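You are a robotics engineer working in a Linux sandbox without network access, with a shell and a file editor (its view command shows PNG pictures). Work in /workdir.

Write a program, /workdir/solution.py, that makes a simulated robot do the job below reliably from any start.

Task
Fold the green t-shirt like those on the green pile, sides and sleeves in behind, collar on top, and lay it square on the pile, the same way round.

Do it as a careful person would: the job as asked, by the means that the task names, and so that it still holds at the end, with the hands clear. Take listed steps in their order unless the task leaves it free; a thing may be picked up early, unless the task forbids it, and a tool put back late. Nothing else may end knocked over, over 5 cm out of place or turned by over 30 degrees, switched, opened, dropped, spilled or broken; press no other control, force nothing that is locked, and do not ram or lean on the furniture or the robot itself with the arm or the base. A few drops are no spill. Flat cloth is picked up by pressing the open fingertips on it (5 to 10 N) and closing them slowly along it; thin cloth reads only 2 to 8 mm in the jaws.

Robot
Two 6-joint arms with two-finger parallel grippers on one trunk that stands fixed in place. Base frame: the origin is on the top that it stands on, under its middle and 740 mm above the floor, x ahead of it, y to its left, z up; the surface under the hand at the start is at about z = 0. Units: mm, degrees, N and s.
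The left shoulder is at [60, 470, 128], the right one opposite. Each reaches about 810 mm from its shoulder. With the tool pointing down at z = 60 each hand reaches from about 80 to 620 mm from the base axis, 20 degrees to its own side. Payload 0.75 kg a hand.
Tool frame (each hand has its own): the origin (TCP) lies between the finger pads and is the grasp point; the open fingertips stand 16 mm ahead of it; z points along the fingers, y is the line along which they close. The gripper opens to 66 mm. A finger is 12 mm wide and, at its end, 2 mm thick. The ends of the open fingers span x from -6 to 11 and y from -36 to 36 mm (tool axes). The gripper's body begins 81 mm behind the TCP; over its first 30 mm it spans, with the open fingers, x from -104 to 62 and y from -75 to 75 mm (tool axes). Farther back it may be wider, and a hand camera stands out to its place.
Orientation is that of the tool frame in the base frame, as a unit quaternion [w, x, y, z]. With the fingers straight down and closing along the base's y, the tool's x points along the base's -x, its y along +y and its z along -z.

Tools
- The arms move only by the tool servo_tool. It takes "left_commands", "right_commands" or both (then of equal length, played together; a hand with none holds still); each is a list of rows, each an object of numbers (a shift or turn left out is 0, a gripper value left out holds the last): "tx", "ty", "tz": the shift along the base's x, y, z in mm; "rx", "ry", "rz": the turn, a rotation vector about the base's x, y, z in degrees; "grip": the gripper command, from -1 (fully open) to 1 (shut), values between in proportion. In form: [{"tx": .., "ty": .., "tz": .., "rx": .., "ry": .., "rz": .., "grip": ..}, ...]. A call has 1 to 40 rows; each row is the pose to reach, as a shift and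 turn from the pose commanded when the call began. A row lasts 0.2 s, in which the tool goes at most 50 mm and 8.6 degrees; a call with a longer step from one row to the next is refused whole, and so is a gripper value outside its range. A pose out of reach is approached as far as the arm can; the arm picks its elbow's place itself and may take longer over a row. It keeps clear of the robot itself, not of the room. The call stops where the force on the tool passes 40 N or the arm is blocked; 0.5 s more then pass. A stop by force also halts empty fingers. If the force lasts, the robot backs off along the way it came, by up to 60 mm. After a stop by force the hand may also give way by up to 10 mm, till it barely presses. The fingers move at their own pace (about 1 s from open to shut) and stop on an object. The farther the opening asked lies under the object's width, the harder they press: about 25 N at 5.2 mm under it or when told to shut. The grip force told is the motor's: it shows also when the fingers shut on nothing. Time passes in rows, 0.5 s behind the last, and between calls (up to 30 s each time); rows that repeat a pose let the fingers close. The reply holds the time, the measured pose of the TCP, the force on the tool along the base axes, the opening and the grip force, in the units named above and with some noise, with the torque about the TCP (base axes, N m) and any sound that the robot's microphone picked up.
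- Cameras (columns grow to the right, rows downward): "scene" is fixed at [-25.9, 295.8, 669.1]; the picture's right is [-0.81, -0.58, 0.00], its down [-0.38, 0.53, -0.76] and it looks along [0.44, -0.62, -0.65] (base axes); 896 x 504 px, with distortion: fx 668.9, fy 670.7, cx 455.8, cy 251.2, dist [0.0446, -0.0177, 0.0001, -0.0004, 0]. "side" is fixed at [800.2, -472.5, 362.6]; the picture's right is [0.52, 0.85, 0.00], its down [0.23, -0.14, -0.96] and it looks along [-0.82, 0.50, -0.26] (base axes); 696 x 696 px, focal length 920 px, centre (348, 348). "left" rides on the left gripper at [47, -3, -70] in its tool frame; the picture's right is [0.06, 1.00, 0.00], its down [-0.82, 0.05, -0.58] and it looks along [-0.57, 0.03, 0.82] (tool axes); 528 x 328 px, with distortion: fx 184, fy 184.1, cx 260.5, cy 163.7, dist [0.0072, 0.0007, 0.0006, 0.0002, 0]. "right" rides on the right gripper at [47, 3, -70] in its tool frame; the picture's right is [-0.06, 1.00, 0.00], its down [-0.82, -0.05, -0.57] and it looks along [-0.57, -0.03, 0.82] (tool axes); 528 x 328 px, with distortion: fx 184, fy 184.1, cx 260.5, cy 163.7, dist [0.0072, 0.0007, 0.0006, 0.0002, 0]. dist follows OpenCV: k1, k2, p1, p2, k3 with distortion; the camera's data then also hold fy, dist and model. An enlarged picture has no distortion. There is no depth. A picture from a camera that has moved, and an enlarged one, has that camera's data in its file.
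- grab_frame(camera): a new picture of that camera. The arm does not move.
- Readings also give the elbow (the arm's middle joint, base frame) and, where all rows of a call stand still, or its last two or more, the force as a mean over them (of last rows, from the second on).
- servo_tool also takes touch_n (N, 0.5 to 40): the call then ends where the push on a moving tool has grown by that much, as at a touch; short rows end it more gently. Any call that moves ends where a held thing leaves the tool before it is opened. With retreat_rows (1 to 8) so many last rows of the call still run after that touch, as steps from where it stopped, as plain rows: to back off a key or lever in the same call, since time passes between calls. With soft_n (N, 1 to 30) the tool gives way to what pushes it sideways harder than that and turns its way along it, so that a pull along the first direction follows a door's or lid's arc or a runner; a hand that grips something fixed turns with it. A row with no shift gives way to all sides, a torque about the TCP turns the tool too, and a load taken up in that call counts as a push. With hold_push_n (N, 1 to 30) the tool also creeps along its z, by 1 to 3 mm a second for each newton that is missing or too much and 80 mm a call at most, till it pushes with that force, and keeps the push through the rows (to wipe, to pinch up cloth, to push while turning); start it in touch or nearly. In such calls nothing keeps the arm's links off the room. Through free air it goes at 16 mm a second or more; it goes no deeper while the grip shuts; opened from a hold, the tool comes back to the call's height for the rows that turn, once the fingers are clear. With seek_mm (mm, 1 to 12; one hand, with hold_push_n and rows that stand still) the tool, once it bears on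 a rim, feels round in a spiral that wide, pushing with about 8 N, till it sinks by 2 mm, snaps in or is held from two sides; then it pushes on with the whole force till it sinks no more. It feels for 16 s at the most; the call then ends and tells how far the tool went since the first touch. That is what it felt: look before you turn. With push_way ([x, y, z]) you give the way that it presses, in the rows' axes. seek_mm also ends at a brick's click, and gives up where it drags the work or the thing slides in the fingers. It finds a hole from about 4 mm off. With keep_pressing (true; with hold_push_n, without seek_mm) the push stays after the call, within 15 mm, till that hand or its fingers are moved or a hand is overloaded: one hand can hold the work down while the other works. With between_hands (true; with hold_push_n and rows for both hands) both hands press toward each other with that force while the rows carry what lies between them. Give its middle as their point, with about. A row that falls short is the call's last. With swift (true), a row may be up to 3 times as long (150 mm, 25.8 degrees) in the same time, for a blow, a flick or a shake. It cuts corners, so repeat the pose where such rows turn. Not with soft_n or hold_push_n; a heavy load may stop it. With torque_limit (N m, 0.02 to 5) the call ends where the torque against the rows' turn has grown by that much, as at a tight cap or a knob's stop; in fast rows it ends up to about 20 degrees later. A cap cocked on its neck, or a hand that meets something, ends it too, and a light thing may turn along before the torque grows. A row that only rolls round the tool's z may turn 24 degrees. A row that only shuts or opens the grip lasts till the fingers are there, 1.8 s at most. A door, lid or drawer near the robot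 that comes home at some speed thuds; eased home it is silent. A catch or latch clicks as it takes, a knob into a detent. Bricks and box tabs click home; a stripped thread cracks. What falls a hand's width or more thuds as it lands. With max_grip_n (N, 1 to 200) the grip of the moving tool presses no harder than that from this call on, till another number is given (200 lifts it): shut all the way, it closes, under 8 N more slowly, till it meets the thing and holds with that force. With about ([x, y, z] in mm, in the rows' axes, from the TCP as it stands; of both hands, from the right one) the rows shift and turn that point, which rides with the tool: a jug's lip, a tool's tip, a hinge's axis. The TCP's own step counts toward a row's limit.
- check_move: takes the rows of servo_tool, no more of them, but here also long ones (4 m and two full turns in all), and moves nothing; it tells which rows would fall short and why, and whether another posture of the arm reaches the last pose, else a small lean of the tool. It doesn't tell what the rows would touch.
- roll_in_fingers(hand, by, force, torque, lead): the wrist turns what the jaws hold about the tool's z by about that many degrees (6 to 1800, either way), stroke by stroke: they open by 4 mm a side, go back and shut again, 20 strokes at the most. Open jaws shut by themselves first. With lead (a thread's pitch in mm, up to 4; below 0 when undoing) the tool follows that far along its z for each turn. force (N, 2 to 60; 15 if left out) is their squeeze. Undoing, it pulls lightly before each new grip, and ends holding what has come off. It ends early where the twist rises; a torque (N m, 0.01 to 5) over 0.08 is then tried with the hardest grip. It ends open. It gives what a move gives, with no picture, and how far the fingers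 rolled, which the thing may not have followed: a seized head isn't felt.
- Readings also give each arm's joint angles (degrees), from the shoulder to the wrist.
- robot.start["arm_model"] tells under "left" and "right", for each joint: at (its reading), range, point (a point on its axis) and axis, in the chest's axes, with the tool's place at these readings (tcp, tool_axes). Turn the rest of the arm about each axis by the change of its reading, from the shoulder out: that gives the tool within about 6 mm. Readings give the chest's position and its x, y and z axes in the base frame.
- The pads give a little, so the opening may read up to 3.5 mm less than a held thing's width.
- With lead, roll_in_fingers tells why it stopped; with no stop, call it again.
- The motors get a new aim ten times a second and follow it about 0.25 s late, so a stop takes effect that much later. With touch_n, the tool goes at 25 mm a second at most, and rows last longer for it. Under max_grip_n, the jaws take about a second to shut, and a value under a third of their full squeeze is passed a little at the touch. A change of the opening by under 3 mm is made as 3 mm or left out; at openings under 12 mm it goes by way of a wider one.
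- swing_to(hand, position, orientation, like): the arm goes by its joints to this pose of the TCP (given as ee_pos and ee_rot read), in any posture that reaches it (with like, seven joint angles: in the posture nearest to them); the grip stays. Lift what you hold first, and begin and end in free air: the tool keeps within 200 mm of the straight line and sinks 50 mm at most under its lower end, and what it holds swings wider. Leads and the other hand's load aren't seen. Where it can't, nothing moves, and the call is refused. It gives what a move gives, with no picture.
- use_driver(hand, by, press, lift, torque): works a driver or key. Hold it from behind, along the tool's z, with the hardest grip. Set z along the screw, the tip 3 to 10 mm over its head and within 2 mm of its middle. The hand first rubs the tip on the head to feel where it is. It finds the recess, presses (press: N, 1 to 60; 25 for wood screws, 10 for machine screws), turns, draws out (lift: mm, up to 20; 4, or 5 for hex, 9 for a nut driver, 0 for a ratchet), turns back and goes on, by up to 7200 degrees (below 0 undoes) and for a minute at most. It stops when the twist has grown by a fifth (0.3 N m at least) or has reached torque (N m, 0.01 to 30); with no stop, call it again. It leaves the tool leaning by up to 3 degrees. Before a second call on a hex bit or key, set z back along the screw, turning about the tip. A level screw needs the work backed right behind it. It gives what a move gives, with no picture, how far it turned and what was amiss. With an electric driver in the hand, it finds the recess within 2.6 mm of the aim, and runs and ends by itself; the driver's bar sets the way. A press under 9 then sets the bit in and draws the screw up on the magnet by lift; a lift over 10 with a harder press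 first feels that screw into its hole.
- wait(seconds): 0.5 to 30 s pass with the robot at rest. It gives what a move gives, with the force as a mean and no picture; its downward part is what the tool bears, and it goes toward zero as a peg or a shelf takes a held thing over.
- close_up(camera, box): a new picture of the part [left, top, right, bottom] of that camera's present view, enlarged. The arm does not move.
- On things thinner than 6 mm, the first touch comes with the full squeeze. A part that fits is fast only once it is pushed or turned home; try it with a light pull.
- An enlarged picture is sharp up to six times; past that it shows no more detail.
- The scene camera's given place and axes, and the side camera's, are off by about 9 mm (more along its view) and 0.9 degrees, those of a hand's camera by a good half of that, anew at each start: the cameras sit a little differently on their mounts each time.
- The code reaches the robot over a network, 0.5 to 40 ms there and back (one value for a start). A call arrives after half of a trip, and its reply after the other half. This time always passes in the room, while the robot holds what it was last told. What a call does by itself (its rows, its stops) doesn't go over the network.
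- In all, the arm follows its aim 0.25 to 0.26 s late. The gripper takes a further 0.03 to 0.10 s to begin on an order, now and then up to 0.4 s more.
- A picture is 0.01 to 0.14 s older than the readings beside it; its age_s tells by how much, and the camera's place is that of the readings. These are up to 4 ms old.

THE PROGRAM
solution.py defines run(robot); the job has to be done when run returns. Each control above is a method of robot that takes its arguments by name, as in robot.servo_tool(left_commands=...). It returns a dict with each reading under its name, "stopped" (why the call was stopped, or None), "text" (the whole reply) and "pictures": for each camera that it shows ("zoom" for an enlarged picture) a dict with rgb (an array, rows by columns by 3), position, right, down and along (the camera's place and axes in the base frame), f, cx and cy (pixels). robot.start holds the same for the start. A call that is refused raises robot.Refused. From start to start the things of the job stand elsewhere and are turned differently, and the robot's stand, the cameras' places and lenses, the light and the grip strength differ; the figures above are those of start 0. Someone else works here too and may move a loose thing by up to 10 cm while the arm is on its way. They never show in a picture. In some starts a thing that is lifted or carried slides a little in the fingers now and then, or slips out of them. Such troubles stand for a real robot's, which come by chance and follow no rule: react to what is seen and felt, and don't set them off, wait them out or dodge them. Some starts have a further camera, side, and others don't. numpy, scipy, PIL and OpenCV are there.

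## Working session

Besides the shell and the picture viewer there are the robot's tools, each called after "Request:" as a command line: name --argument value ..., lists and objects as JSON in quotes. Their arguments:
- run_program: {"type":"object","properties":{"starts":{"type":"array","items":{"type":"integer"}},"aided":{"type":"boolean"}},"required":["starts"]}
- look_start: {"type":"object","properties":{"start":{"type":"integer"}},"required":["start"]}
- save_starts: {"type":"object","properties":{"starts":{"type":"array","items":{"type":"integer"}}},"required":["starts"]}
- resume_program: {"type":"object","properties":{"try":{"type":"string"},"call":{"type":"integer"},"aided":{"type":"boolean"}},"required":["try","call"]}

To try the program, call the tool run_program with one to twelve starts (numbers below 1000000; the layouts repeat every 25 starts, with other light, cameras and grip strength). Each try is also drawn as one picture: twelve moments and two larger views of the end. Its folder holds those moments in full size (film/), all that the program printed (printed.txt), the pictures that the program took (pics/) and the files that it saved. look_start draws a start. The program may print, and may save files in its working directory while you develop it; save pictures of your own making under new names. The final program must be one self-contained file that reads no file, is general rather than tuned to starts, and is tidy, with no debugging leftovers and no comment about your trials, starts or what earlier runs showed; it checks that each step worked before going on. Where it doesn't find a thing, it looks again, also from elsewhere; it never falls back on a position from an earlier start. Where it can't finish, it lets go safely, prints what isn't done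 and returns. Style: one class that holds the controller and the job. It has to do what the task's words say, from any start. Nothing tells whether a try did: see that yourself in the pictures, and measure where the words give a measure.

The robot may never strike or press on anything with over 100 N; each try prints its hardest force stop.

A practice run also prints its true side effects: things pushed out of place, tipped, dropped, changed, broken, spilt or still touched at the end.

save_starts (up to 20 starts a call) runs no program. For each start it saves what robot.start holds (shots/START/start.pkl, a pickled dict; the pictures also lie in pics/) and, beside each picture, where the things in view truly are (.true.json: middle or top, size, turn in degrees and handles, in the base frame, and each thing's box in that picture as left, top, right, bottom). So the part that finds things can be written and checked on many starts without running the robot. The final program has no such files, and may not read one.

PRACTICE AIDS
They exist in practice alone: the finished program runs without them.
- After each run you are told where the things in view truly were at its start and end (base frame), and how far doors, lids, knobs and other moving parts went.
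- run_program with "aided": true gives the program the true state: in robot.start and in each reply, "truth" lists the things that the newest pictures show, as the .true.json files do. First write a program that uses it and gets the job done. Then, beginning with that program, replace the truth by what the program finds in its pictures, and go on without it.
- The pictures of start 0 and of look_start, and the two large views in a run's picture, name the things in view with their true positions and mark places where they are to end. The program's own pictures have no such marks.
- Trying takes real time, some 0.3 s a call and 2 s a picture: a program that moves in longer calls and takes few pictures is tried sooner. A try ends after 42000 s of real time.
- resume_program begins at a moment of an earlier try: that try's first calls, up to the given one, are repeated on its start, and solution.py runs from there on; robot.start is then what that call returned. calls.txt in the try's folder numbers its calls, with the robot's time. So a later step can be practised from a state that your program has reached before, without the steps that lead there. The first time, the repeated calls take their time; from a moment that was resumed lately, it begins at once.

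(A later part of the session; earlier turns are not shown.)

```bash
cd /workdir && ls tools src exp view | head -200; ls runs | tail -20; cat tools/final.sh; ls tools/*.sh | xargs -n1 sh -c 'echo "== $0"; cat $0'
```

```text
exp:
e1.py
e10.py
e11.py
e12.py
e13.py
e14.py
e15.py
e16.py
e17.py
e18.py
e19.py
e2.py
e20.py
e21.py
e22.py
e23.py
e24.py
e25.py
e26.py
e27.py
e3.py
e30.py
e31.py
e32.py
e33.py
e34.py
e35.py
e36.py
e4.py
e5.py
e6.py
e7.py
e8.py
e9.py
lib.py
p1.py
p2.py
res.py
res2.py
res3.py
res4.py
snap.py
states.py
states_old.py

src:
core.py
core_015.py
core_016.py
core_018.py
core_020.py
core_022.py
core_023.py
core_045.py
core_074.py
dev.py
final_023.py
final_037.py
final_045.py
final_070.py
final_074.py
final_084.py
job.py
job_015.py
job_016.py
job_018.py
job_020.py
job_022.py
job_023.py
job_045.py
job_074.py
wrap.py
wrap_016.py

tools:
an.py
build.sh
calib1.py
calib2.py
calib3.py
calib4.py
calib5.py
cl.py
crop.py
dry.py
dry2.py
f.sh
fake.py
final.sh
fits.pkl
fits4.pkl
hem.py
hx.py
ik.py
judge.py
ld.py
limits.py
mont.py
overhang.py
overview.py
prepost.py
push.py
rbuild.sh
rbuild2.sh
rbuild3.sh
rbuild4.sh
reg.py
reg2.py
reg3.py
reg4.py
reg5.py
replay.py
ret.py
show.sh
sidecrop.py
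skew.py
sn.py
st.py
state.py
state2.py
state3.py
t1.py
t_cal.py
tips.py
tips_data.py
tips_data2.py
tp.py
widths.py

view:
a.jpg
b.jpg
c.jpg
h.jpg
j
m.jpg
m.png
m074.jpg
m084.jpg
m086.jpg
m2.jpg
m2.png
m3.jpg
m3.png
m4.jpg
m5.jpg
m6.jpg
o
o.jpg
ov_left0.png
ov_left1.png
ov_right0.png
ov_right1.png
ov_scene0.png
ov_scene1.png
p.png
pp
pp.pkl
r
states3.pkl
t
t023.txt
t026.txt
t037.txt
t039.txt
t045.txt
t070.txt
t072.txt
t074.txt
t084.txt
t086.txt
tips.pkl
tips2.pkl
084_start301
084_start302
084_start303
084_start304
084_start305
084_start306
084_start307
084_start308
086_start309
086_start310
086_start311
086_start312
086_start313
086_start314
086_start315
086_start316
086_start317
086_start318
086_start319
086_start320
cd /workdir; cat src/core.py src/job.py > /tmp/s.py; printf '\n\ndef run(robot):\n    ShirtFolder(robot).work()\n' >> /tmp/s.py; cp /tmp/s.py solution.py
for p in "247 269 -5" "296 381 -17" "400 289 6" "317 309 25"; do python3 tools/dry2.py $p | tail -2; done
awk 'length>120{print FILENAME": "FNR": "length}' solution.py; wc -l solution.py
== tools/build.sh
cd /workdir; cat src/core.py src/job.py src/wrap.py exp/snap.py exp/$1.py > solution.py; cat src/core.py src/job.py > /tmp/s.py; printf '\n\ndef run(robot):\n    ShirtFolder(robot).work()\n' >> /tmp/s.py
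for p in "247 269 -5" "296 381 -17" "400 289 6" "317 309 25"; do python3 tools/dry2.py $p | tail -2; done
== tools/f.sh
f(){ r=$1; n=$2; for d in $(ls -d /workdir/runs/${r}_start* | sort -t t -k3 -n); do ls $d/v*_$n.jpg 2>/dev/null; done; }
== tools/final.sh
cd /workdir; cat src/core.py src/job.py > /tmp/s.py; printf '\n\ndef run(robot):\n    ShirtFolder(robot).work()\n' >> /tmp/s.py; cp /tmp/s.py solution.py
for p in "247 269 -5" "296 381 -17" "400 289 6" "317 309 25"; do python3 tools/dry2.py $p | tail -2; done
awk 'length>120{print FILENAME": "FNR": "length}' solution.py; wc -l solution.py
== tools/rbuild.sh
cd /workdir; cat src/core.py src/job.py src/wrap.py exp/snap.py exp/states.py exp/res.py exp/$1.py > solution.py; python3 -c "compile(open('solution.py').read(),'s','exec')"
== tools/rbuild2.sh
cd /workdir; cat src/core.py src/job.py src/wrap.py exp/snap.py exp/states.py exp/res.py exp/res2.py exp/$1.py > solution.py; python3 -c "compile(open('solution.py').read(),'s','exec')"
== tools/rbuild3.sh
cd /workdir; cat src/core.py src/job.py src/wrap.py exp/snap.py exp/states.py exp/res.py exp/res2.py exp/res3.py exp/$1.py > solution.py; python3 -c "compile(open('solution.py').read(),'s','exec')"
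== tools/rbuild4.sh
cd /workdir; cat src/core.py src/job.py exp/res4.py exp/$1.py > solution.py; python3 -c "compile(open('solution.py').read(),'s','exec')"
== tools/show.sh
# usage: show.sh run... : logs and strips of resumed tries
cd /workdir; L=""
for r in "$@"; do d=$(ls -d runs/${r}_start*); echo "== $d"; grep -E "SNAP|FILE|MEAS|Trace|Error" $d/log.txt | cut -c1-170; L="$L $d/strip.jpg"; done
python3 - $L <<'EOP'
import sys,cv2,numpy as np
rows=[]
for p in sys.argv[1:]:
    im=cv2.imread(p); T=[im[y:y+300,x:x+360] for y in range(0,im.shape[0],300) for x in range(0,im.shape[1],360)]
    T=[t[:,:280] if t[:,285:].max()<12 else t for t in T if t.max()>30]; rows.append(np.hstack(T))
if max(r.shape[1] for r in rows)<=940 and len(rows)>1:
    W=max(r.shape[1] for r in rows); rows=[cv2.copyMakeBorder(r,0,0,0,W-r.shape[1],0) for r in rows]; rows+=[rows[0]*0]*(len(rows)%2); rows=[np.hstack(rows[i:i+2]) for i in range(0,len(rows),2)]
W=max(r.shape[1] for r in rows); im=np.vstack([cv2.copyMakeBorder(r,0,0,0,W-r.shape[1],0) for r in rows]); k=min(.8,1500/W)
cv2.imwrite('view/m.jpg',cv2.resize(im,None,fx=k,fy=k,interpolation=cv2.INTER_AREA))
EOP
```

```bash
cd /workdir && for f in replay widths prepost overhang hem judge mont; do echo "=== $f"; cat tools/$f.py; done
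```

```text
=== replay
# usage: replay.py RUN start... : rectified overview pictures of an unaided try
import sys,glob,json,pickle,os,numpy as np,cv2
exec(open('/workdir/solution.py').read())
class R: pass
def pic(p):
    d=json.load(open(p[:-4]+'.json')); d['rgb']=cv2.imread(p)[...,::-1].copy(); return d
os.system('rm -rf /workdir/view/r; mkdir -p /workdir/view/r')
for n in map(int,sys.argv[2:]):
    d=f'/workdir/runs/{sys.argv[1]}_start{n}'
    r=R(); r.start=pickle.load(open(f'/workdir/shots/{n}/start.pkl','rb'))
    P=[p for p in sorted(glob.glob(d+'/pics/*.png')) if '/000_' not in p]; it=iter(P)
    f=ShirtFolder(r); f.park=lambda *a:None; f.look_from=lambda h,p: f.view_of(h,pic(next(it)))
    f.survey_shirt(); f.find_pile(); rest=list(it)[3:]
    print(n,'top',f.top,'pile',f.pile.middle,f.pile.heading)
    for p in rest[1:]:
        h=p.split('_')[-1][:-4]; v=f.view_of(h,pic(p)); c=f.camera_pose(v)
        if c[2,3]<250: continue
        z=7 if abs(c[2,3]-370)<15 and h=='right' else 12 if h=='right' else 32 if c[2,3]<362 else 56
        mid=c[:2,3]+[200 if z==7 else 90,0]; b=f.measure(v,mid,0,z)
        if b is None: continue
        print('  ',p[-13:],z,b.middle.round(),b.heading,round(b.length),round(b.width))
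        cv2.imwrite(f'/workdir/view/r/start{n}_{p.split("/")[-1][:3]}.jpg',f.plan_view(v,f.grid(b.middle,b.heading+180,250 if z==7 else 150,233 if z==7 else 140,.5),z)[0][...,::-1])
=== widths
# usage: widths.py RUN start... : fold lines of the strip relative to the shirt's middle, packet and stack sizes
import sys,glob,json,pickle,os,numpy as np,cv2
from multiprocessing import Pool
exec(open('/workdir/solution.py').read())
class R: pass
def pic(p):
    d=json.load(open(p[:-4]+'.json')); d['rgb']=cv2.imread(p)[...,::-1].copy(); return d
def one(d):
    n=int(d.split('start')[-1])
    r=R(); r.start=pickle.load(open(f'/workdir/shots/{n}/start.pkl','rb'))
    P=[p for p in sorted(glob.glob(d+'/pics/*.png')) if '/000_' not in p]; it=iter(P)
    f=ShirtFolder(r); f.park=lambda *a:None; f.look_from=lambda h,p: f.view_of(h,pic(next(it)))
    f.survey_shirt(); f.find_pile(); rest=list(it)
    s=f.shirt; line=(f.pile.width+4)/2
    v=f.view_of('right',pic(rest[3])); b=f.measure(v,s[:2],s[2],7)
    pts=(b.middle+b.points@f.axes(b.heading)-s[:2])@f.axes(s[2]).T
    box=SimpleNamespace(points=pts)
    e=[f.extent(box,ACROSS,a,a+40) for a in (-180,-100,0,160)]
    out='%d x%4.0f y%4.0f h%5.1f line %4.1f | right '%(n,*s[:3],line)+' '.join('%4.0f'%(-q[0]-line) for q in e)+' | left '+' '.join('%4.0f'%(q[1]-line) for q in e)
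    pk=[]
    for p in rest[4:]:
        h=p.split('_')[-1][:-4]; v=f.view_of(h,pic(p)); c=f.camera_pose(v)
        if c[2,3]<250 or h!='right': continue
        pk.append(f.measure(v,c[:2,3]+[90,0],0,12))
    b=pk[-1]
    out+=' | packet %3.0fx%3.0f bbox %3.0f'%(b.length,b.width,np.ptp(np.sort(b.points[:,1])[[3,-4]]))
    return out,[-q[0]-line for q in e]+[q[1]-line for q in e]
if __name__=='__main__':
    ds=sorted(sum((glob.glob(f'/workdir/runs/{r}_start*') for r in sys.argv[1:]),[]))
    with Pool(4) as p: res=p.map(one,ds)
    for o,_ in res: print(o)
    a=np.array([x for _,x in res]); print('mean',a.mean(0).round(1),'sd',a.std(0).round(1))
=== prepost
# overhang of the laid shirt over the pile: after laying, after the strokes, after the slide back
import sys,glob,json,pickle,os,numpy as np,cv2
from multiprocessing import Pool
exec(open('/workdir/solution.py').read())
class R: pass
def pic(p):
    d=json.load(open(p[:-4]+'.json')); d['rgb']=cv2.imread(p)[...,::-1].copy(); return d
def one(a):
    run_,row=a; n=int(row[0]); d=f'/workdir/runs/{run_}_start{n}'
    r=R(); r.start=pickle.load(open(f'/workdir/shots/{n}/start.pkl','rb'))
    P=[p for p in sorted(glob.glob(d+'/pics/*.png')) if '/000_' not in p]; it=iter(P)
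    f=ShirtFolder(r); f.park=lambda *a:None; f.look_from=lambda h,p: f.view_of(h,pic(next(it)))
    f.survey_shirt(); f.find_pile(); rest=list(it)[4:]
    V=[(p,f.view_of(p.split('_')[-1][:-4],pic(p))) for p in rest]
    V=[(p,v,f.camera_pose(v)) for p,v in V]; V=[x for x in V if x[2][2,3]>250]
    last_right=max(i for i,x in enumerate(V) if x[1]['hand']=='right')
    pk=f.measure(V[last_right][1],V[last_right][2][:2,3]+[90,0],0,12)
    p,v,c=[x for x in V[:last_right] if x[1]['hand']=='left'][-1]
    pile=f.measure(v,c[:2,3]+[90,0],5,f.top-10)
    def sides(v,c,h,z=52):
        b=f.measure(v,c,h,z); pts=(b.middle+b.points@f.axes(b.heading)-c)@f.axes(h).T
        box=SimpleNamespace(points=pts)
        e=[f.extent(box,ACROSS,a,a+30) for a in (-85,-15,55)]
        return np.array([[-q[0]-94.5 for q in e],[q[1]-94.5 for q in e]])
    after=[x for x in V[last_right+1:]]
    pre=[x for x in after if abs(x[2][1,3]-c[1,3])<45]
    res=dict(n=n,packet=pk.width,bare=sides(v,pile.middle,pile.heading,f.top-10),laid=sides(pre[0][1],pile.middle,pile.heading),pre=sides(pre[-1][1],pile.middle,pile.heading),
        collar=[f.collar_on(pile,x[1])[0] for x in pre],pile=np.r_[pile.middle,pile.heading],top=f.top)
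    off=f.pile.middle-row[1:3]; cc=row[7:9]; h=row[9]-90
    res['post']=sides(V[-1][1],cc+off,h); res['neck']=((row[5:7]-cc)@f.axes(h).T)[1]; res['off']=off
    g=lambda v,c,h,z: f.plan_view(v,f.grid(c,h+180,150,140,.5),z)[0].copy()
    ims=[g(V[last_right][1],pk.middle,pk.heading,12),g(pre[0][1],pile.middle,pile.heading,52),g(pre[-1][1],pile.middle,pile.heading,52),g(V[-1][1],cc+off,h,52)]
    for k,im in enumerate(ims):
        cv2.rectangle(im,(280-189,300-229),(280+189,300+229),(255,80,0),1); cv2.imwrite(f'/workdir/view/pp/start{n}_{k}.jpg',im[...,::-1])
    return res
if __name__=='__main__':
    os.makedirs('/workdir/view/pp',exist_ok=True)
    jobs=[(r,row) for r in sys.argv[1:] for row in np.loadtxt(f'/workdir/view/t{r}.txt',ndmin=2)]
    with Pool(2) as p: res=p.map(one,jobs)
    pickle.dump(res,open('/workdir/view/pp.pkl','wb'))
    s=lambda a:'R'+''.join('%4.0f'%x for x in a[0])+' L'+''.join('%4.0f'%x for x in a[1])
    for r in res: print(r['n'],'pk%4.0f'%r['packet'],'| laid',s(r['laid']),'| pre',s(r['pre']),'| post',s(r['post']),'| collar',np.round(r['collar']).astype(int),'neck %.0f'%r['neck'])
    for k in ('bare','laid','pre','post'):
        a=np.array([r[k] for r in res]); print(k,'mean',s(a.mean(0)),'sd',s(a.std(0)))
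=== overhang
# usage: overhang.py RUN table : how far the top shirt's outline stands out over the pile's true outline (mm)
import sys,glob,json,pickle,os,numpy as np,cv2
run_,tab=sys.argv[1:3]
exec(open('/workdir/solution.py').read())
class R: pass
def pic(p):
    d=json.load(open(p[:-4]+'.json')); d['rgb']=cv2.imread(p)[...,::-1].copy(); return d
for row in np.loadtxt(tab,ndmin=2):
    n=int(row[0]); d=f'/workdir/runs/{run_}_start{n}'
    r=R(); r.start=pickle.load(open(f'/workdir/shots/{n}/start.pkl','rb'))
    P=[p for p in sorted(glob.glob(d+'/pics/*.png')) if '/000_' not in p]; it=iter(P)
    f=ShirtFolder(r); f.park=lambda *a:None; f.look_from=lambda h,p: f.view_of(h,pic(next(it)))
    f.survey_shirt(); f.find_pile()
    off=f.pile.middle-row[1:3]; c=row[7:9]; h=row[9]-90; A=f.axes(h)
    v=f.view_of('left',pic(P[-1])); out=[]
    for z in (56,46):
        b=f.measure(v,c,h,z)
        pts=(b.middle+b.points@f.axes(b.heading)-c-off)@A.T
        lo,hi=np.sort(pts,axis=0)[[3,-4]]
        out.append('z%d near %3.0f far %3.0f right %3.0f left %3.0f'%(z,-lo[0]-114.5,hi[0]-114.5,-lo[1]-94.5,hi[1]-94.5))
    print(n,' | '.join(out),'| calls',sum(1 for _ in open(d+'/calls.txt')),'pics',len(P))
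=== hem
import sys,glob,re,pickle,numpy as np
np.set_printoptions(precision=0,suppress=True,linewidth=200)
num=lambda s:np.array([float(x) for x in re.findall(r'-?\d+\.?\d*',s)])
R=[]
for run in sys.argv[1:]:
  for d in sorted(glob.glob(f'/workdir/runs/{run}_start*')):
    L=open(d+'/log.txt').read().split('\n')
    if sum(l.startswith('STRIP') for l in L)!=1: continue
    V=pickle.load(open(d+'/views.pkl','rb')); T=[[q for q in t if q['name']=='green t-shirt'] for v,e,t in V]; T=[t[0] for t in T if t]
    k=min(i for i,t in enumerate(T) if t['lies_open']<0.4); a,b=T[k-1],T[k]
    c=np.array(a['corners']); c=c[np.argsort(c[:,0])]; sh,hm=c[:2,1].mean(),c[2:,1].mean()
    move=(np.array(b['own_corners'])[:2]-np.array(a['own_corners'])[:2])[:,1]; neck=b['neck'][1]-a['neck'][1]
    i=[k for k,l in enumerate(L) if l.startswith('STRIP')][0]; j=[k for k,l in enumerate(L) if l.startswith('BOX H')][0]
    H={h:[np.array(m.group(1).split()+m.group(2).split(),float) for l in L[i:j] for m in [re.match(r't=\S+ n=\d+ %s want \[(.*?)\] err \[(.*?)\]'%h,l)] if m] for h in 'lr'}
    pin={h:H[h][2+(h=='r')] for h in 'lr'}; end={h:H[h][4+(h=='r')] for h in 'lr'}
    cmd=np.array([end[h][1]-pin[h][1] for h in 'lr']); lag=np.array([end[h][7]-pin[h][7] for h in 'lr'])
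    s=num([l for l in L if l.startswith('shirt')][0])[:3]
    off=move.mean()-neck-(sh-hm)
    R.append([off,s[1]+100,s[2],s[0]-279,cmd.mean()-(sh-hm),lag.mean(),(move-cmd-lag).mean(),neck])
    print(d[14:],'off %5.1f'%off,'| shirt %.0f %.0f %.1f'%tuple(s),'| need %5.1f cmd'%(sh-hm),cmd,'lag',lag,'rest',move-cmd-lag,'neck',neck,'W sh/hem',np.ptp(c[:2,1]),np.ptp(c[2:,1]))
R=np.array(R); np.set_printoptions(precision=2); print('off dy dh dx cmd-need lag rest neck\n',R.mean(0),R.std(0),np.corrcoef(R.T)[0],sep='\n')
=== judge
# usage: judge.py RUN table ; table rows: start  homex homey  midx midy  neckx necky  pilex piley yaw
import sys,glob,json,pickle,os,numpy as np,cv2
run_,tab=sys.argv[1:3]
exec(open('/workdir/solution.py').read())
class R: pass
def pic(p):
    d=json.load(open(p[:-4]+'.json')); d['rgb']=cv2.imread(p)[...,::-1].copy(); return d
os.makedirs('/workdir/view/j',exist_ok=True)
for row in np.loadtxt(tab,ndmin=2):
    n=int(row[0]); d=f'/workdir/runs/{run_}_start{n}'
    r=R(); r.start=pickle.load(open(f'/workdir/shots/{n}/start.pkl','rb'))
    P=[p for p in sorted(glob.glob(d+'/pics/*.png')) if '/000_' not in p]; it=iter(P)
    f=ShirtFolder(r); f.park=lambda *a:None; f.look_from=lambda h,p: f.view_of(h,pic(next(it)))
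    f.survey_shirt(); f.find_pile()
    off=f.pile.middle-row[1:3]; c=row[7:9]; h=row[9]-90; A=f.axes(h)
    v=f.view_of('left',pic(P[-1])); b=f.measure(v,c,h,56)
    im=f.plan_view(v,f.grid(c+off,h+180,150,140,.5),56)[0].copy()
    cv2.rectangle(im,(280-189,300-229),(280+189,300+229),(255,80,0),1)
    cv2.imwrite(f'/workdir/view/j/start{n}.jpg',im[...,::-1])
    mid,neck=(row[3:5]-c)@A.T,(row[5:7]-c)@A.T
    print(n,'stack %.0fx%.0f (pile %.0fx%.0f) turn %4.1f'%(b.length,b.width,f.pile.length,f.pile.width,b.heading-h),'| true mid %3.0f %3.0f neck %4.0f %3.0f'%(*mid,*neck),'| pile moved %.0f'%np.linalg.norm(c-row[1:3]))
=== mont
import sys, cv2, numpy as np, os
out=sys.argv[1]; cols=int(sys.argv[2]); W=int(sys.argv[3]); fs=sys.argv[4:]
ims=[]
for f in fs:
    im=cv2.imread(f); h=int(im.shape[0]*W/im.shape[1]); im=cv2.resize(im,(W,h),interpolation=cv2.INTER_AREA if W<im.shape[1] else cv2.INTER_CUBIC)
    cv2.putText(im,f.split("start")[-1][:-4].replace("pics/",""),(4,16),0,0.5,(0,0,255),1); ims.append(im)
rows=[]
for i in range(0,len(ims),cols):
    r=ims[i:i+cols]; H=max(x.shape[0] for x in r)
    r=[np.pad(x,((0,H-x.shape[0]),(0,0),(0,0))) for x in r]+[np.zeros((H,W,3),np.uint8)]*(cols-len(r))
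    rows.append(np.hstack(r))
cv2.imwrite(out,np.vstack(rows))
```

```bash
cd /workdir && ls runs/086_start310 runs/086_start310/film runs/086_start310/pics | head -90; cat exp/res4.py; cat exp/e36.py; cat src/wrap.py; cat exp/snap.py
```

```text
runs/086_start310:
calls.txt
film
film.png
pics
printed.txt
solution.py

runs/086_start310/film:
00_0s.png
01_23s.png
02_37s.png
03_57s.png
04_74s.png
05_94s.png
06_108s.png
07_127s.png
08_152s.png
09_181s.png
10_204s.png
11_236s.png

runs/086_start310/pics:
000_left.json
000_left.png
000_right.json
000_right.png
000_scene.json
000_scene.png
000_side.json
000_side.png
005_right.json
005_right.png
008_right.json
008_right.png
012_right.json
012_right.png
015_right.json
015_right.png
019_right.json
019_right.png
024_left.json
024_left.png
027_left.json
027_left.png
031_left.json
031_left.png
035_left.json
035_left.png
040_left.json
040_left.png
043_left.json
043_left.png
047_left.json
047_left.png
050_left.json
050_left.png
062_left.json
062_left.png
067_right.json
067_right.png
078_right.json
078_right.png
081_right.json
081_right.png
085_right.json
085_right.png
086_left.json
086_left.png
089_right.json
089_right.png
090_left.json
090_left.png
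106_right.json
106_right.png
116_right.json
116_right.png
120_left.json
120_left.png
132_left.json
132_left.png
135_right.json
135_right.png
138_right.json
138_right.png
139_left.json
139_left.png
168_left.json
168_left.png
181_left.json

import pickle
class Res4(ShirtFolder):
    def __init__(s,robot):
        A=pickle.load(open('/workdir/view/states3.pkl','rb'))
        n=min(A,key=lambda n:np.linalg.norm(A[n]['cam']-robot.start['pictures']['left']['position'])); S=A[n]
        s.N=n; s.robot=robot; s.state=robot.start; s.links,s.mount,s.errors,s.top=S['links'],S['mount'],S['errors'],S['top']
        s.pile,s.home,s.at,s.packet=S['own'],S['home'],S['pile'],S['packet']; s.taken={}
        s.aim={h:s.reading(h) for h in HANDS}; s.yaw={'left':s.at.heading,'right':90.}; s.film=[]; s.side=[]; s.f=open('log.txt','w')
        s.note('laid',s.view_of('left',robot.start['pictures']['left']),s.at)
    def log(s,*a):
        with np.printoptions(precision=1,suppress=True,linewidth=200): print(*a,file=s.f,flush=True)
    def play(s,rows,grips=None,**o):
        ok=super().play(rows,grips,**o); L=s.state
        for h in rows:
            w=s.where(h); s.log(f"t={L['clock']:.1f} n={len(rows[h])}",h[0],'on pile',(w[:2]-s.at.middle)@s.axes(s.at.heading).T,'want',np.array(rows[h][-1]),'err',w-rows[h][-1],'F',L[h+'_force'],(L['stopped'] or '')[:90])
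        return ok
    def near(s,name,box):
        try:
            p=s.robot.grab_frame(camera='side')['pictures']['side']; cam='side'
        except Exception:
            p=s.robot.grab_frame(camera='scene')['pictures']['scene']; cam='scene'
        q=np.r_[box.middle,s.top+10]-p['position']; z=q@p['along']
        x,y=p['cx']+p['f']*(q@p['right'])/z,p['cy']+p['f']*(q@p['down'])/z; w=p['f']*170/z
        H,W=p['rgb'].shape[:2]; b=[int(max(0,x-w)),int(max(0,y-.7*w)),int(min(W,x+w)),int(min(H,y+.7*w))]
        try: im=cv2.resize(s.robot.close_up(camera=cam,box=b)['pictures']['zoom']['rgb'],(420,300),interpolation=cv2.INTER_AREA)
        except Exception: return
        s.add(name,im)
    def add(s,name,im):
        cv2.putText(im,f'{s.N} {name}',(4,16),0,.55,(255,0,0),2); s.film.append(im); cv2.imwrite('strip.jpg',np.hstack(s.film)[...,::-1])
    def note(s,name,v,ref,truth=None):
        b=s.measure(v,ref.middle,ref.heading,52); pts=(b.middle+b.points@s.axes(b.heading)-ref.middle)@s.axes(ref.heading).T
        e=[s.extent(SimpleNamespace(points=pts),ACROSS,a,a+20) for a in (-80,-45,55)]
        print(s.N,name,'R',[round(-q[0]-94.5) for q in e],'L',[round(q[1]-94.5) for q in e],'box %.0fx%.0f %.1f'%(b.length,b.width,b.heading-ref.heading),*(['collar %.0f shadow %d'%s.collar_on(s.at,v)] if ref is s.at else []))
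        im=s.plan_view(v,s.grid(ref.middle,ref.heading+180,149.5,140,1.),52)[0].copy(); cv2.rectangle(im,(45,35),(235,264),(255,80,0),1); s.add(name,im)
    def truth(s,name):
        T=s.robot.grab_frame(camera='left').get('truth',[]); P=sorted([t for t in T if t['name'].startswith('folded')],key=lambda t:-t['centre'][2]); S=[t for t in T if t['name']=='green t-shirt']
        if P and S:
            p,t=P[0],S[0]; f=lambda q:np.round((np.array(q)[...,:2]-p['centre'][:2])@s.axes(p['yaw']-90).T)
            print('    true',name,' '.join(f'{a:.0f},{b:.0f}' for a,b in f(t['corners'])),'mid',f(t['centre']),'neck',f(t['neck']),'top',t['top_z'],'pile',p['centre'],p['yaw']-90)
    def check(s,name):
        s.go({"right": [[300, -150, 200, 90, 0, 10]]})
        w=s.inspect("left", s.at.middle, s.at.heading, s.top + 14, "pile"); s.note(name,w.view,s.at); s.truth(name); return w
    def back(s,whole):
        whole.heading=s.at.heading; s.park('right'); w=s.shift_pile(whole,s.home.middle[1],s.home.heading); s.note('back',w.view,w); s.truth('back'); s.near('back',w); s.park(*HANDS)
def run(robot):
    s=Res3(robot); pile=s.at
    s.smooth(pile,-64,39,72)
    d={253:26,257:-26,249:-24,259:26}[s.N]
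    s.smooth(pile,-66,52,56+np.array([d,-d])); s.tidy_collar(pile)


import time, pickle, traceback
KEYS=[[349.7, 44.3, 202.4, 337.1, -355.2, 282.4], [287.6, -1.8, 202.2, 315.2, -275.2, 276.9], [287.0, 4.0, 202.8, 380.7, -318.0, 260.4], [350.3, 35.0, 202.0, 339.0, -306.9, 238.0], [286.9, 14.3, 203.2, 370.0, -401.0, 259.8], [287.0, 2.2, 202.9, 380.8, -380.4, 274.3], [350.4, 28.9, 202.4, 346.1, -355.7, 312.7], [287.1, 6.7, 202.7, 353.1, -309.9, 266.0], [286.8, -3.4, 202.6, 425.6, -399.9, 232.8], [349.1, 48.6, 202.5, 332.4, -253.4, 273.7], [287.7, -1.4, 202.6, 334.8, -330.4, 242.3], [347.8, 53.7, 202.5, 307.2, -284.1, 323.8], [287.2, -8.3, 202.3, 311.7, -341.6, 252.4], [287.0, -6.9, 202.1, 316.4, -330.4, 268.6], [350.2, 32.2, 202.4, 324.4, -264.7, 261.8], [349.9, 39.8, 202.7, 306.4, -285.2, 321.6], [348.6, 45.4, 202.4, 383.7, -422.2, 277.4], [346.9, 57.8, 202.8, 358.3, -397.4, 227.0], [286.7, -1.8, 201.9, 352.3, -291.8, 255.1], [351.3, 23.4, 202.6, 273.7, -225.4, 306.4], [347.6, 54.5, 202.7, 314.1, -276.2, 326.8], [348.3, 48.8, 202.8, 340.9, -353.2, 238.6], [287.3, 0.4, 202.2, 395.4, -436.1, 227.2], [350.6, 25.0, 202.3, 425.0, -426.7, 236.0], [287.1, 15.7, 202.8, 311.0, -280.0, 303.4]]
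def start_no(robot):
    import os,re
    m=re.search(r'start_?(\d+)',os.getcwd()); print('cwd',os.getcwd())
    if m: return int(m.group(1))
    k=[*robot.start['left_ee_pos'],*robot.start['right_ee_pos']]
    return int(np.argmin(np.linalg.norm(np.array(KEYS)-k,axis=1)))
class Dev(ShirtFolder):
    def __init__(s,robot):
        super().__init__(robot); s.t0=time.time(); s.f=open('log.txt','w'); s.k=0; s.aided='truth' in robot.start; s.views=[]
    def log(s,*a):
        with np.printoptions(precision=1,suppress=True,linewidth=200): print(*a,file=s.f,flush=True)
    def play(s,rows,grips=None,**o):
        ok=super().play(rows,grips,**o); L=s.state
        for h in rows:
            s.log(f"t={L['clock']:.1f} n={len(rows[h])}",h[0],'want',np.array(rows[h][-1]),'err',s.where(h)-rows[h][-1],'F',L[h+'_force'],'w',L[h+'_width'],L[h+'_finger_force'],'j',np.round(L[h+'_joint angles'][4:]).astype(int),(L['stopped'] or '')[:90])
        ex=[l for l in L['text'].split('\n') if not l.startswith(('clock','left_','right_','chest','stops so far','left joints','right joints'))]
        if ex: s.log('   TEXT',' | '.join(ex)[:300])
        return ok
    def look(s,hand):
        r=s.robot.grab_frame(camera=hand); s.truth=r.get('truth',[]); s.view=s.view_of(hand,r['pictures'][hand])
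        s.views.append((s.view,{h:e.copy() for h,e in s.errors.items()},s.truth)); return s.view
    def save(s,name,im): s.k+=1; cv2.imwrite(f'v{s.k:02d}_{name}.jpg',im[...,::-1])
    def zoom(s,name,h,box=(180,50,348,190)): s.save(name+'_zoom',s.robot.close_up(camera=h,box=list(box))['pictures']['zoom']['rgb'])
    def shot(s,name,*cams):
        for c in cams:
            if c in s.robot.start['pictures']: r=s.robot.grab_frame(camera=c); s.save(f'{name}_{c}',r['pictures'][c]['rgb']); s.truth=r.get('truth',[])
    def piles(s): return sorted([t for t in s.truth if t['name'].startswith('folded')],key=lambda t:-t['centre'][2])
    def tell(s,name):
        for t in s.truth:
            if t['name']=='green t-shirt':
                s.log('  TRUTH',name,t['own_corners'],t['neck'],t['top_z'])
                if name in('on','sm','pat','end') and s.piles():
                    p=s.piles()[0]; f=lambda q:np.round((np.array(q)[...,:2]-p['centre'][:2])@s.axes(p['yaw']-90).T)
                    s.log('  REL',name,' '.join(f'{a:.0f},{b:.0f}' for a,b in f(t['corners'])),'mid',f(t['centre']),'neck',f(t['neck']),t['neck'][2],'top',t['top_z'],'low',f(s.piles()[-1]['centre']))
        if name in('pile','end'): s.log('  PILE',name,[(t['centre'][:2],t['yaw']-90) for t in s.piles()])
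    def plan(s,name,mid,heading,z,hl,hw,ref=None):
        im=s.plan_view(s.view,s.grid(np.array(mid,float),heading+180,hl,hw,1.),z)[0].copy()
        if ref: cv2.rectangle(im,(int(hw-ref[1]/2),int(hl-ref[0]/2)),(int(hw+ref[1]/2),int(hl+ref[0]/2)),(255,80,0),1)
        s.save(name+'_top',im)
    stage=None
    def inspect(s,hand,middle,heading,height,what):
        b=super().inspect(hand,middle,heading,height,what)
        name=s.stage if what!='pile' or height>(s.top or 99) else 'pile'
        s.log('BOX',name,b.middle,round(b.heading,1),'L',round(b.length,1),'W',round(b.width,1),'fill',round(len(b.points)*4/b.length/b.width,3),'collar',round(s.collar_lead(b),1),'top',s.top)
        P=s.piles() if what=='pile' else []
        m,a=(P[0]['centre'][:2],P[0]['yaw']-90) if P else (b.middle,b.heading)
        s.plan(name,m,a,height,150,140,(229,189)); s.tell(name)
        if name in('sm','pat'): s.shot(name,'side')
        return b
    def overlook(s,hand):
        v=super().overlook(hand); name=s.stage
        s.log('OVER',name,s.shirt[:3],v['matched']); s.tell(name)
        if name in('L','R'): s.plan(name,s.shirt[:2],s.shirt[2],7,260,290 if name=='L' else 150)
        s.stage='again'
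        return v
    def swing_over(s,hand,*a):
        s.log('SWING',hand,np.array(a)); super().swing_over(hand,*a); s.stage=hand[0].upper()
    def carry_hem(s,b,least):
        s.log('STRIP',b.middle,round(b.heading,1),'L',round(b.length,1),'W',np.array([np.ptp(s.extent(b,1,a,a+8)) for a in range(-185,200,64)]))
        s.stage='H'; return super().carry_hem(b,least)
    def turn_round(s): s.stage='S'; super().turn_round(); s.stage='S2'
    def top_of(s,b): t=super().top_of(b); s.log('TOP',t); return t
    def smooth(s,*a,**k): super().smooth(*a,**k); s.stage='sm'
    def push_pile(s,*a):
        if s.stage in('sm','pat'): s.stage='end'
        return super().push_pile(*a)
    def survey_shirt(s):
        super().survey_shirt(); s.log('shirt',s.shirt,[v[0].get('matched') for v in s.views])
    def trial(s):
        try: s.work()
        except Exception: s.log(traceback.format_exc()); print(traceback.format_exc()[-300:])
        pickle.dump(s.views,open('views.pkl','wb'))
class V(Dev):
    def snap(s,name):
        r=s.robot.grab_frame(camera='scene'); s.truth=r.get('truth',[]); s.save(f'{name}_scene',r['pictures']['scene']['rgb'])
        if name in('on','sm1'): s.shot(name,'side')
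        S=[t for t in s.truth if t['name']=='green t-shirt']
        if s.piles(): s.P=s.piles()[0]
        if S:
            t=S[0]; p=s.P; f=lambda q:np.round(np.c_[(np.array(q,ndmin=2)[:,:2]-p['centre'][:2])@s.axes(p['yaw']-90).T,np.array(q,ndmin=2)[:,2]])
            g=lambda q:' '.join(f'{a:.0f},{b:.0f},{c:.0f}' for a,b,c in f(q))
            s.log('  SNAP',name,'| corners',g(t['corners']),'| own',g(t['own_corners']),'| mid',g(t['centre']),'| neck',g(t['neck']),'| top',t['top_z'],'| pile',p['centre'][:2],p['yaw']-90,'| hands',g([s.where(h)[:3] for h in HANDS]))
    def lay_on(s,pile):
        s.P=s.piles()[0]; s.laying=True; super().lay_on(pile); s.laying=False; s.snap('on'); s.n=0
    laying=False
    def carry(s,steps,speed):
        if s.laying and len(steps)==5:
            ok=super().carry(steps,speed); s.snap('laid'); return ok
        ok=super().carry(steps,speed)
        if s.laying and len(steps)==4: s.snap('hang')
        return ok
    def smooth(s,*a,**k):
        super().smooth(*a,**k); s.n+=1; s.snap(f'sm{s.n}')
```

```bash
cd /workdir && python3 tools/widths.py 070 072 074 084 086 2>&1 | cut -c1-150
```

```text
261 x 280 y-102 h  0.2 line 92.0 | right    0   -2   -4   -4 | left    2   -1    1    7 | packet 225x192 bbox 195
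262 x 280 y -99 h -0.3 line 90.5 | right   -2   -4  -10   -8 | left    0    0    4   10 | packet 226x183 bbox 185
263 x 282 y-100 h -0.0 line 90.5 | right    2   -4   -8   -8 | left    2   -0    2    6 | packet 226x183 bbox 186
264 x 285 y -95 h  0.3 line 91.5 | right   -1   -3   -3   -3 | left    5    1    3    7 | packet 223x192 bbox 194
265 x 288 y-103 h -0.5 line 90.7 | right   -4   -6  -10  -14 | left    2   -6   -8   -2 | packet 234x172 bbox 180
266 x 285 y -99 h  0.1 line 91.0 | right    2   -4  -10  -12 | left   -4   -6   -6   -0 | packet 224x175 bbox 184
267 x 287 y-104 h -0.7 line 92.1 | right    0   -4   -6   -6 | left    4    0    0    2 | packet 227x187 bbox 194
268 x 287 y-102 h -0.3 line 91.4 | right   -5   -5   -5    1 | left    5    3    3    7 | packet 229x195 bbox 198
269 x 287 y-102 h -0.6 line 91.9 | right    1   -5   -9  -11 | left    5    3    3    9 | packet 227x186 bbox 198
270 x 279 y-103 h  0.2 line 90.0 | right    2   -2   -7   -9 | left    2    0    4    8 | packet 226x187 bbox 191
271 x 284 y -97 h -0.1 line 91.1 | right   -1   -7  -15  -19 | left    7   -1   -5   -3 | packet 226x183 bbox 188
272 x 280 y-104 h  0.4 line 90.7 | right    6    4   -0    2 | left   -4  -10  -10   -4 | packet 225x182 bbox 186
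273 x 286 y-102 h -0.8 line 90.0 | right    3    1    1    1 | left    6    2    4   10 | packet 230x193 bbox 197
274 x 277 y-102 h -0.6 line 90.9 | right   -4   -6  -10  -10 | left   -0   -2    2    6 | packet 230x179 bbox 185
275 x 281 y-102 h  0.2 line 90.5 | right   -4   -6   -6   -4 | left    4   -2   -4   -0 | packet 224x187 bbox 190
276 x 284 y-100 h  0.1 line 90.5 | right    0   -2   -6   -8 | left   -4   -4    2    8 | packet 229x184 bbox 186
277 x 286 y -92 h  0.4 line 91.5 | right   -1   -3   -1   -1 | left    7    3    3    7 | packet 231x195 bbox 198
278 x 286 y-100 h  0.3 line 90.6 | right    2   -0   -4   -4 | left    8    2    2    8 | packet 229x188 bbox 197
279 x 284 y -99 h  0.7 line 90.5 | right    6    4    2   -0 | left   -0   -6   -8   -4 | packet 222x186 bbox 190
280 x 287 y-103 h  0.2 line 89.9 | right   -9  -11  -13  -15 | left    5    1   -1    7 | packet 230x176 bbox 178
281 x 286 y-101 h  0.1 line 90.5 | right   -4   -6  -12  -14 | left    2    0    2    8 | packet 222x179 bbox 180
282 x 281 y -99 h  0.8 line 90.5 | right   -4   -6  -12  -16 | left   -2   -8   -6   -0 | packet 227x171 bbox 179
283 x 283 y-101 h -0.1 line 91.0 | right   -0   -4   -6   -8 | left    2   -0   -0    8 | packet 227x186 bbox 189
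284 x 286 y-104 h -0.1 line 90.0 | right   -3   -7  -12  -14 | left    7    1    1    5 | packet 224x179 bbox 184
285 x 288 y-106 h -0.2 line 90.4 | right   -4   -8  -12  -14 | left    6    0    0    6 | packet 234x181 bbox 184
286 x 280 y-102 h  0.5 line 90.5 | right   -6   -6   -4   -2 | left   -4   -6   -4    4 | packet 225x180 bbox 185
287 x 280 y-100 h -0.2 line 91.5 | right    1   -3   -5   -3 | left    5    1    3    9 | packet 226x193 bbox 196
288 x 284 y-101 h -0.1 line 90.5 | right   -8  -12  -14  -14 | left    6    0   -2    2 | packet 227x178 bbox 184
289 x 287 y -97 h  0.3 line 92.5 | right    2   -0   -0    2 | left   -2   -2    0    8 | packet 230x195 bbox 199
290 x 287 y-102 h -0.5 line 91.5 | right   -1   -5  -11  -11 | left   -1   -5   -7   -1 | packet 225x179 bbox 183
291 x 287 y -98 h -0.1 line 91.7 | right   -1   -1   -3   -5 | left   -9  -11   -7   -1 | packet 227x180 bbox 182
292 x 288 y-104 h -0.9 line 91.4 | right   -5   -7  -11  -11 | left    5    3    1    9 | packet 223x190 bbox 196
293 x 284 y-100 h -0.4 line 92.3 | right    0   -4  -10  -14 | left   -8  -10   -8    2 | packet 222x179 bbox 183
294 x 286 y-103 h -0.7 line 90.5 | right    4    2   -0    2 | left    2   -0    2    8 | packet 227x193 bbox 202
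295 x 279 y-103 h  0.1 line 90.5 | right   -6   -8  -10   -6 | left   -0   -2   -4    2 | packet 228x182 bbox 186
296 x 283 y -98 h  0.2 line 91.1 | right   -5   -7   -7   -5 | left    5    1    3    7 | packet 227x189 bbox 192
297 x 281 y-103 h  0.4 line 91.0 | right   -2   -0   -2   -0 | left   -0   -4   -6   -0 | packet 227x180 bbox 185
298 x 286 y-102 h -1.0 line 89.5 | right   -5   -5   -5   -3 | left    7   -1   -5    1 | packet 226x184 bbox 188
299 x 275 y-104 h -0.2 line 90.5 | right   -2   -4   -2    0 | left    4   -0    2    8 | packet 223x192 bbox 196
300 x 281 y-102 h  0.6 line 89.5 | right   -3   -3   -3   -3 | left   -9  -13  -13   -5 | packet 227x174 bbox 180
301 x 286 y-100 h  0.1 line 92.0 | right    1   -1   -3   -5 | left   -5   -7   -9   -3 | packet 218x179 bbox 180
302 x 287 y -93 h  0.3 line 91.0 | right   -3   -5   -5   -7 | left    1   -5   -7   -1 | packet 224x183 bbox 190
303 x 286 y -98 h  0.1 line 90.9 | right   -6   -6  -10  -12 | left    2   -4   -6   -0 | packet 228x179 bbox 188
304 x 281 y-101 h  0.7 line 91.0 | right    1   -1   -3   -1 | left   -1   -7   -9   -5 | packet 224x181 bbox 183
305 x 288 y-103 h -0.0 line 90.9 | right    4   -2   -8  -12 | left   -4   -8   -8   -4 | packet 228x174 bbox 182
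306 x 288 y-101 h  0.3 line 91.8 | right   -1   -5   -7   -9 | left   -1   -5   -7   -1 | packet 228x180 bbox 187
307 x 281 y -99 h  0.7 line 88.5 | right    0   -4   -6   -4 | left   -2   -4   -6   -2 | packet 222x177 bbox 182
308 x 284 y-102 h  0.1 line 90.0 | right    6    0   -6  -11 | left  -12  -15  -10   -5 | packet 228x172 bbox 179
309 x 285 y-104 h -0.1 line 90.5 | right   -2   -6  -10   -8 | left    0   -4   -6   -2 | packet 227x174 bbox 182
310 x 285 y-107 h  0.1 line 90.8 | right   -0   -2   -6   -4 | left   -4   -8   -8   -2 | packet 235x181 bbox 185
311 x 282 y-103 h -0.0 line 91.1 | right   -9   -9  -13  -13 | left   -1   -5   -7   -1 | packet 224x172 bbox 175
312 x 278 y -99 h -0.2 line 91.5 | right   -3   -3   -5   -5 | left    5    1    3    7 | packet 226x192 bbox 194
313 x 283 y-101 h -0.1 line 92.5 | right    0   -2   -2   -2 | left    4   -2   -4    0 | packet 228x187 bbox 194
314 x 287 y -95 h  0.1 line 91.0 | right   -6   -8  -12  -16 | left   10    2   -2    2 | packet 224x185 bbox 189
315 x 286 y-103 h -0.3 line 91.5 | right    3    1   -1   -1 | left   -3   -7   -9   -5 | packet 231x179 bbox 185
316 x 287 y -99 h  0.0 line 89.5 | right   -1   -5  -11  -17 | left    1   -5   -5   -1 | packet 226x173 bbox 180
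317 x 287 y-105 h -0.3 line 90.0 | right    2   -2   -2   -4 | left   -6  -12  -14  -10 | packet 225x173 bbox 176
318 x 288 y-101 h -0.7 line 90.1 | right   -2   -6  -12  -16 | left    2   -4   -6   -4 | packet 226x175 bbox 182
319 x 285 y-102 h -0.6 line 92.0 | right   -1   -6   -8   -9 | left   -1   -5   -7   -2 | packet 230x179 bbox 184
320 x 281 y-103 h  0.0 line 91.5 | right   -1   -3   -5   -5 | left    5   -1   -5    3 | packet 229x185 bbox 187
mean [-1.3 -3.9 -6.7 -7.2  1.  -3.1 -3.2  2.2] sd [3.5 3.2 4.2 5.6 4.6 4.3 4.8 5. ]
```

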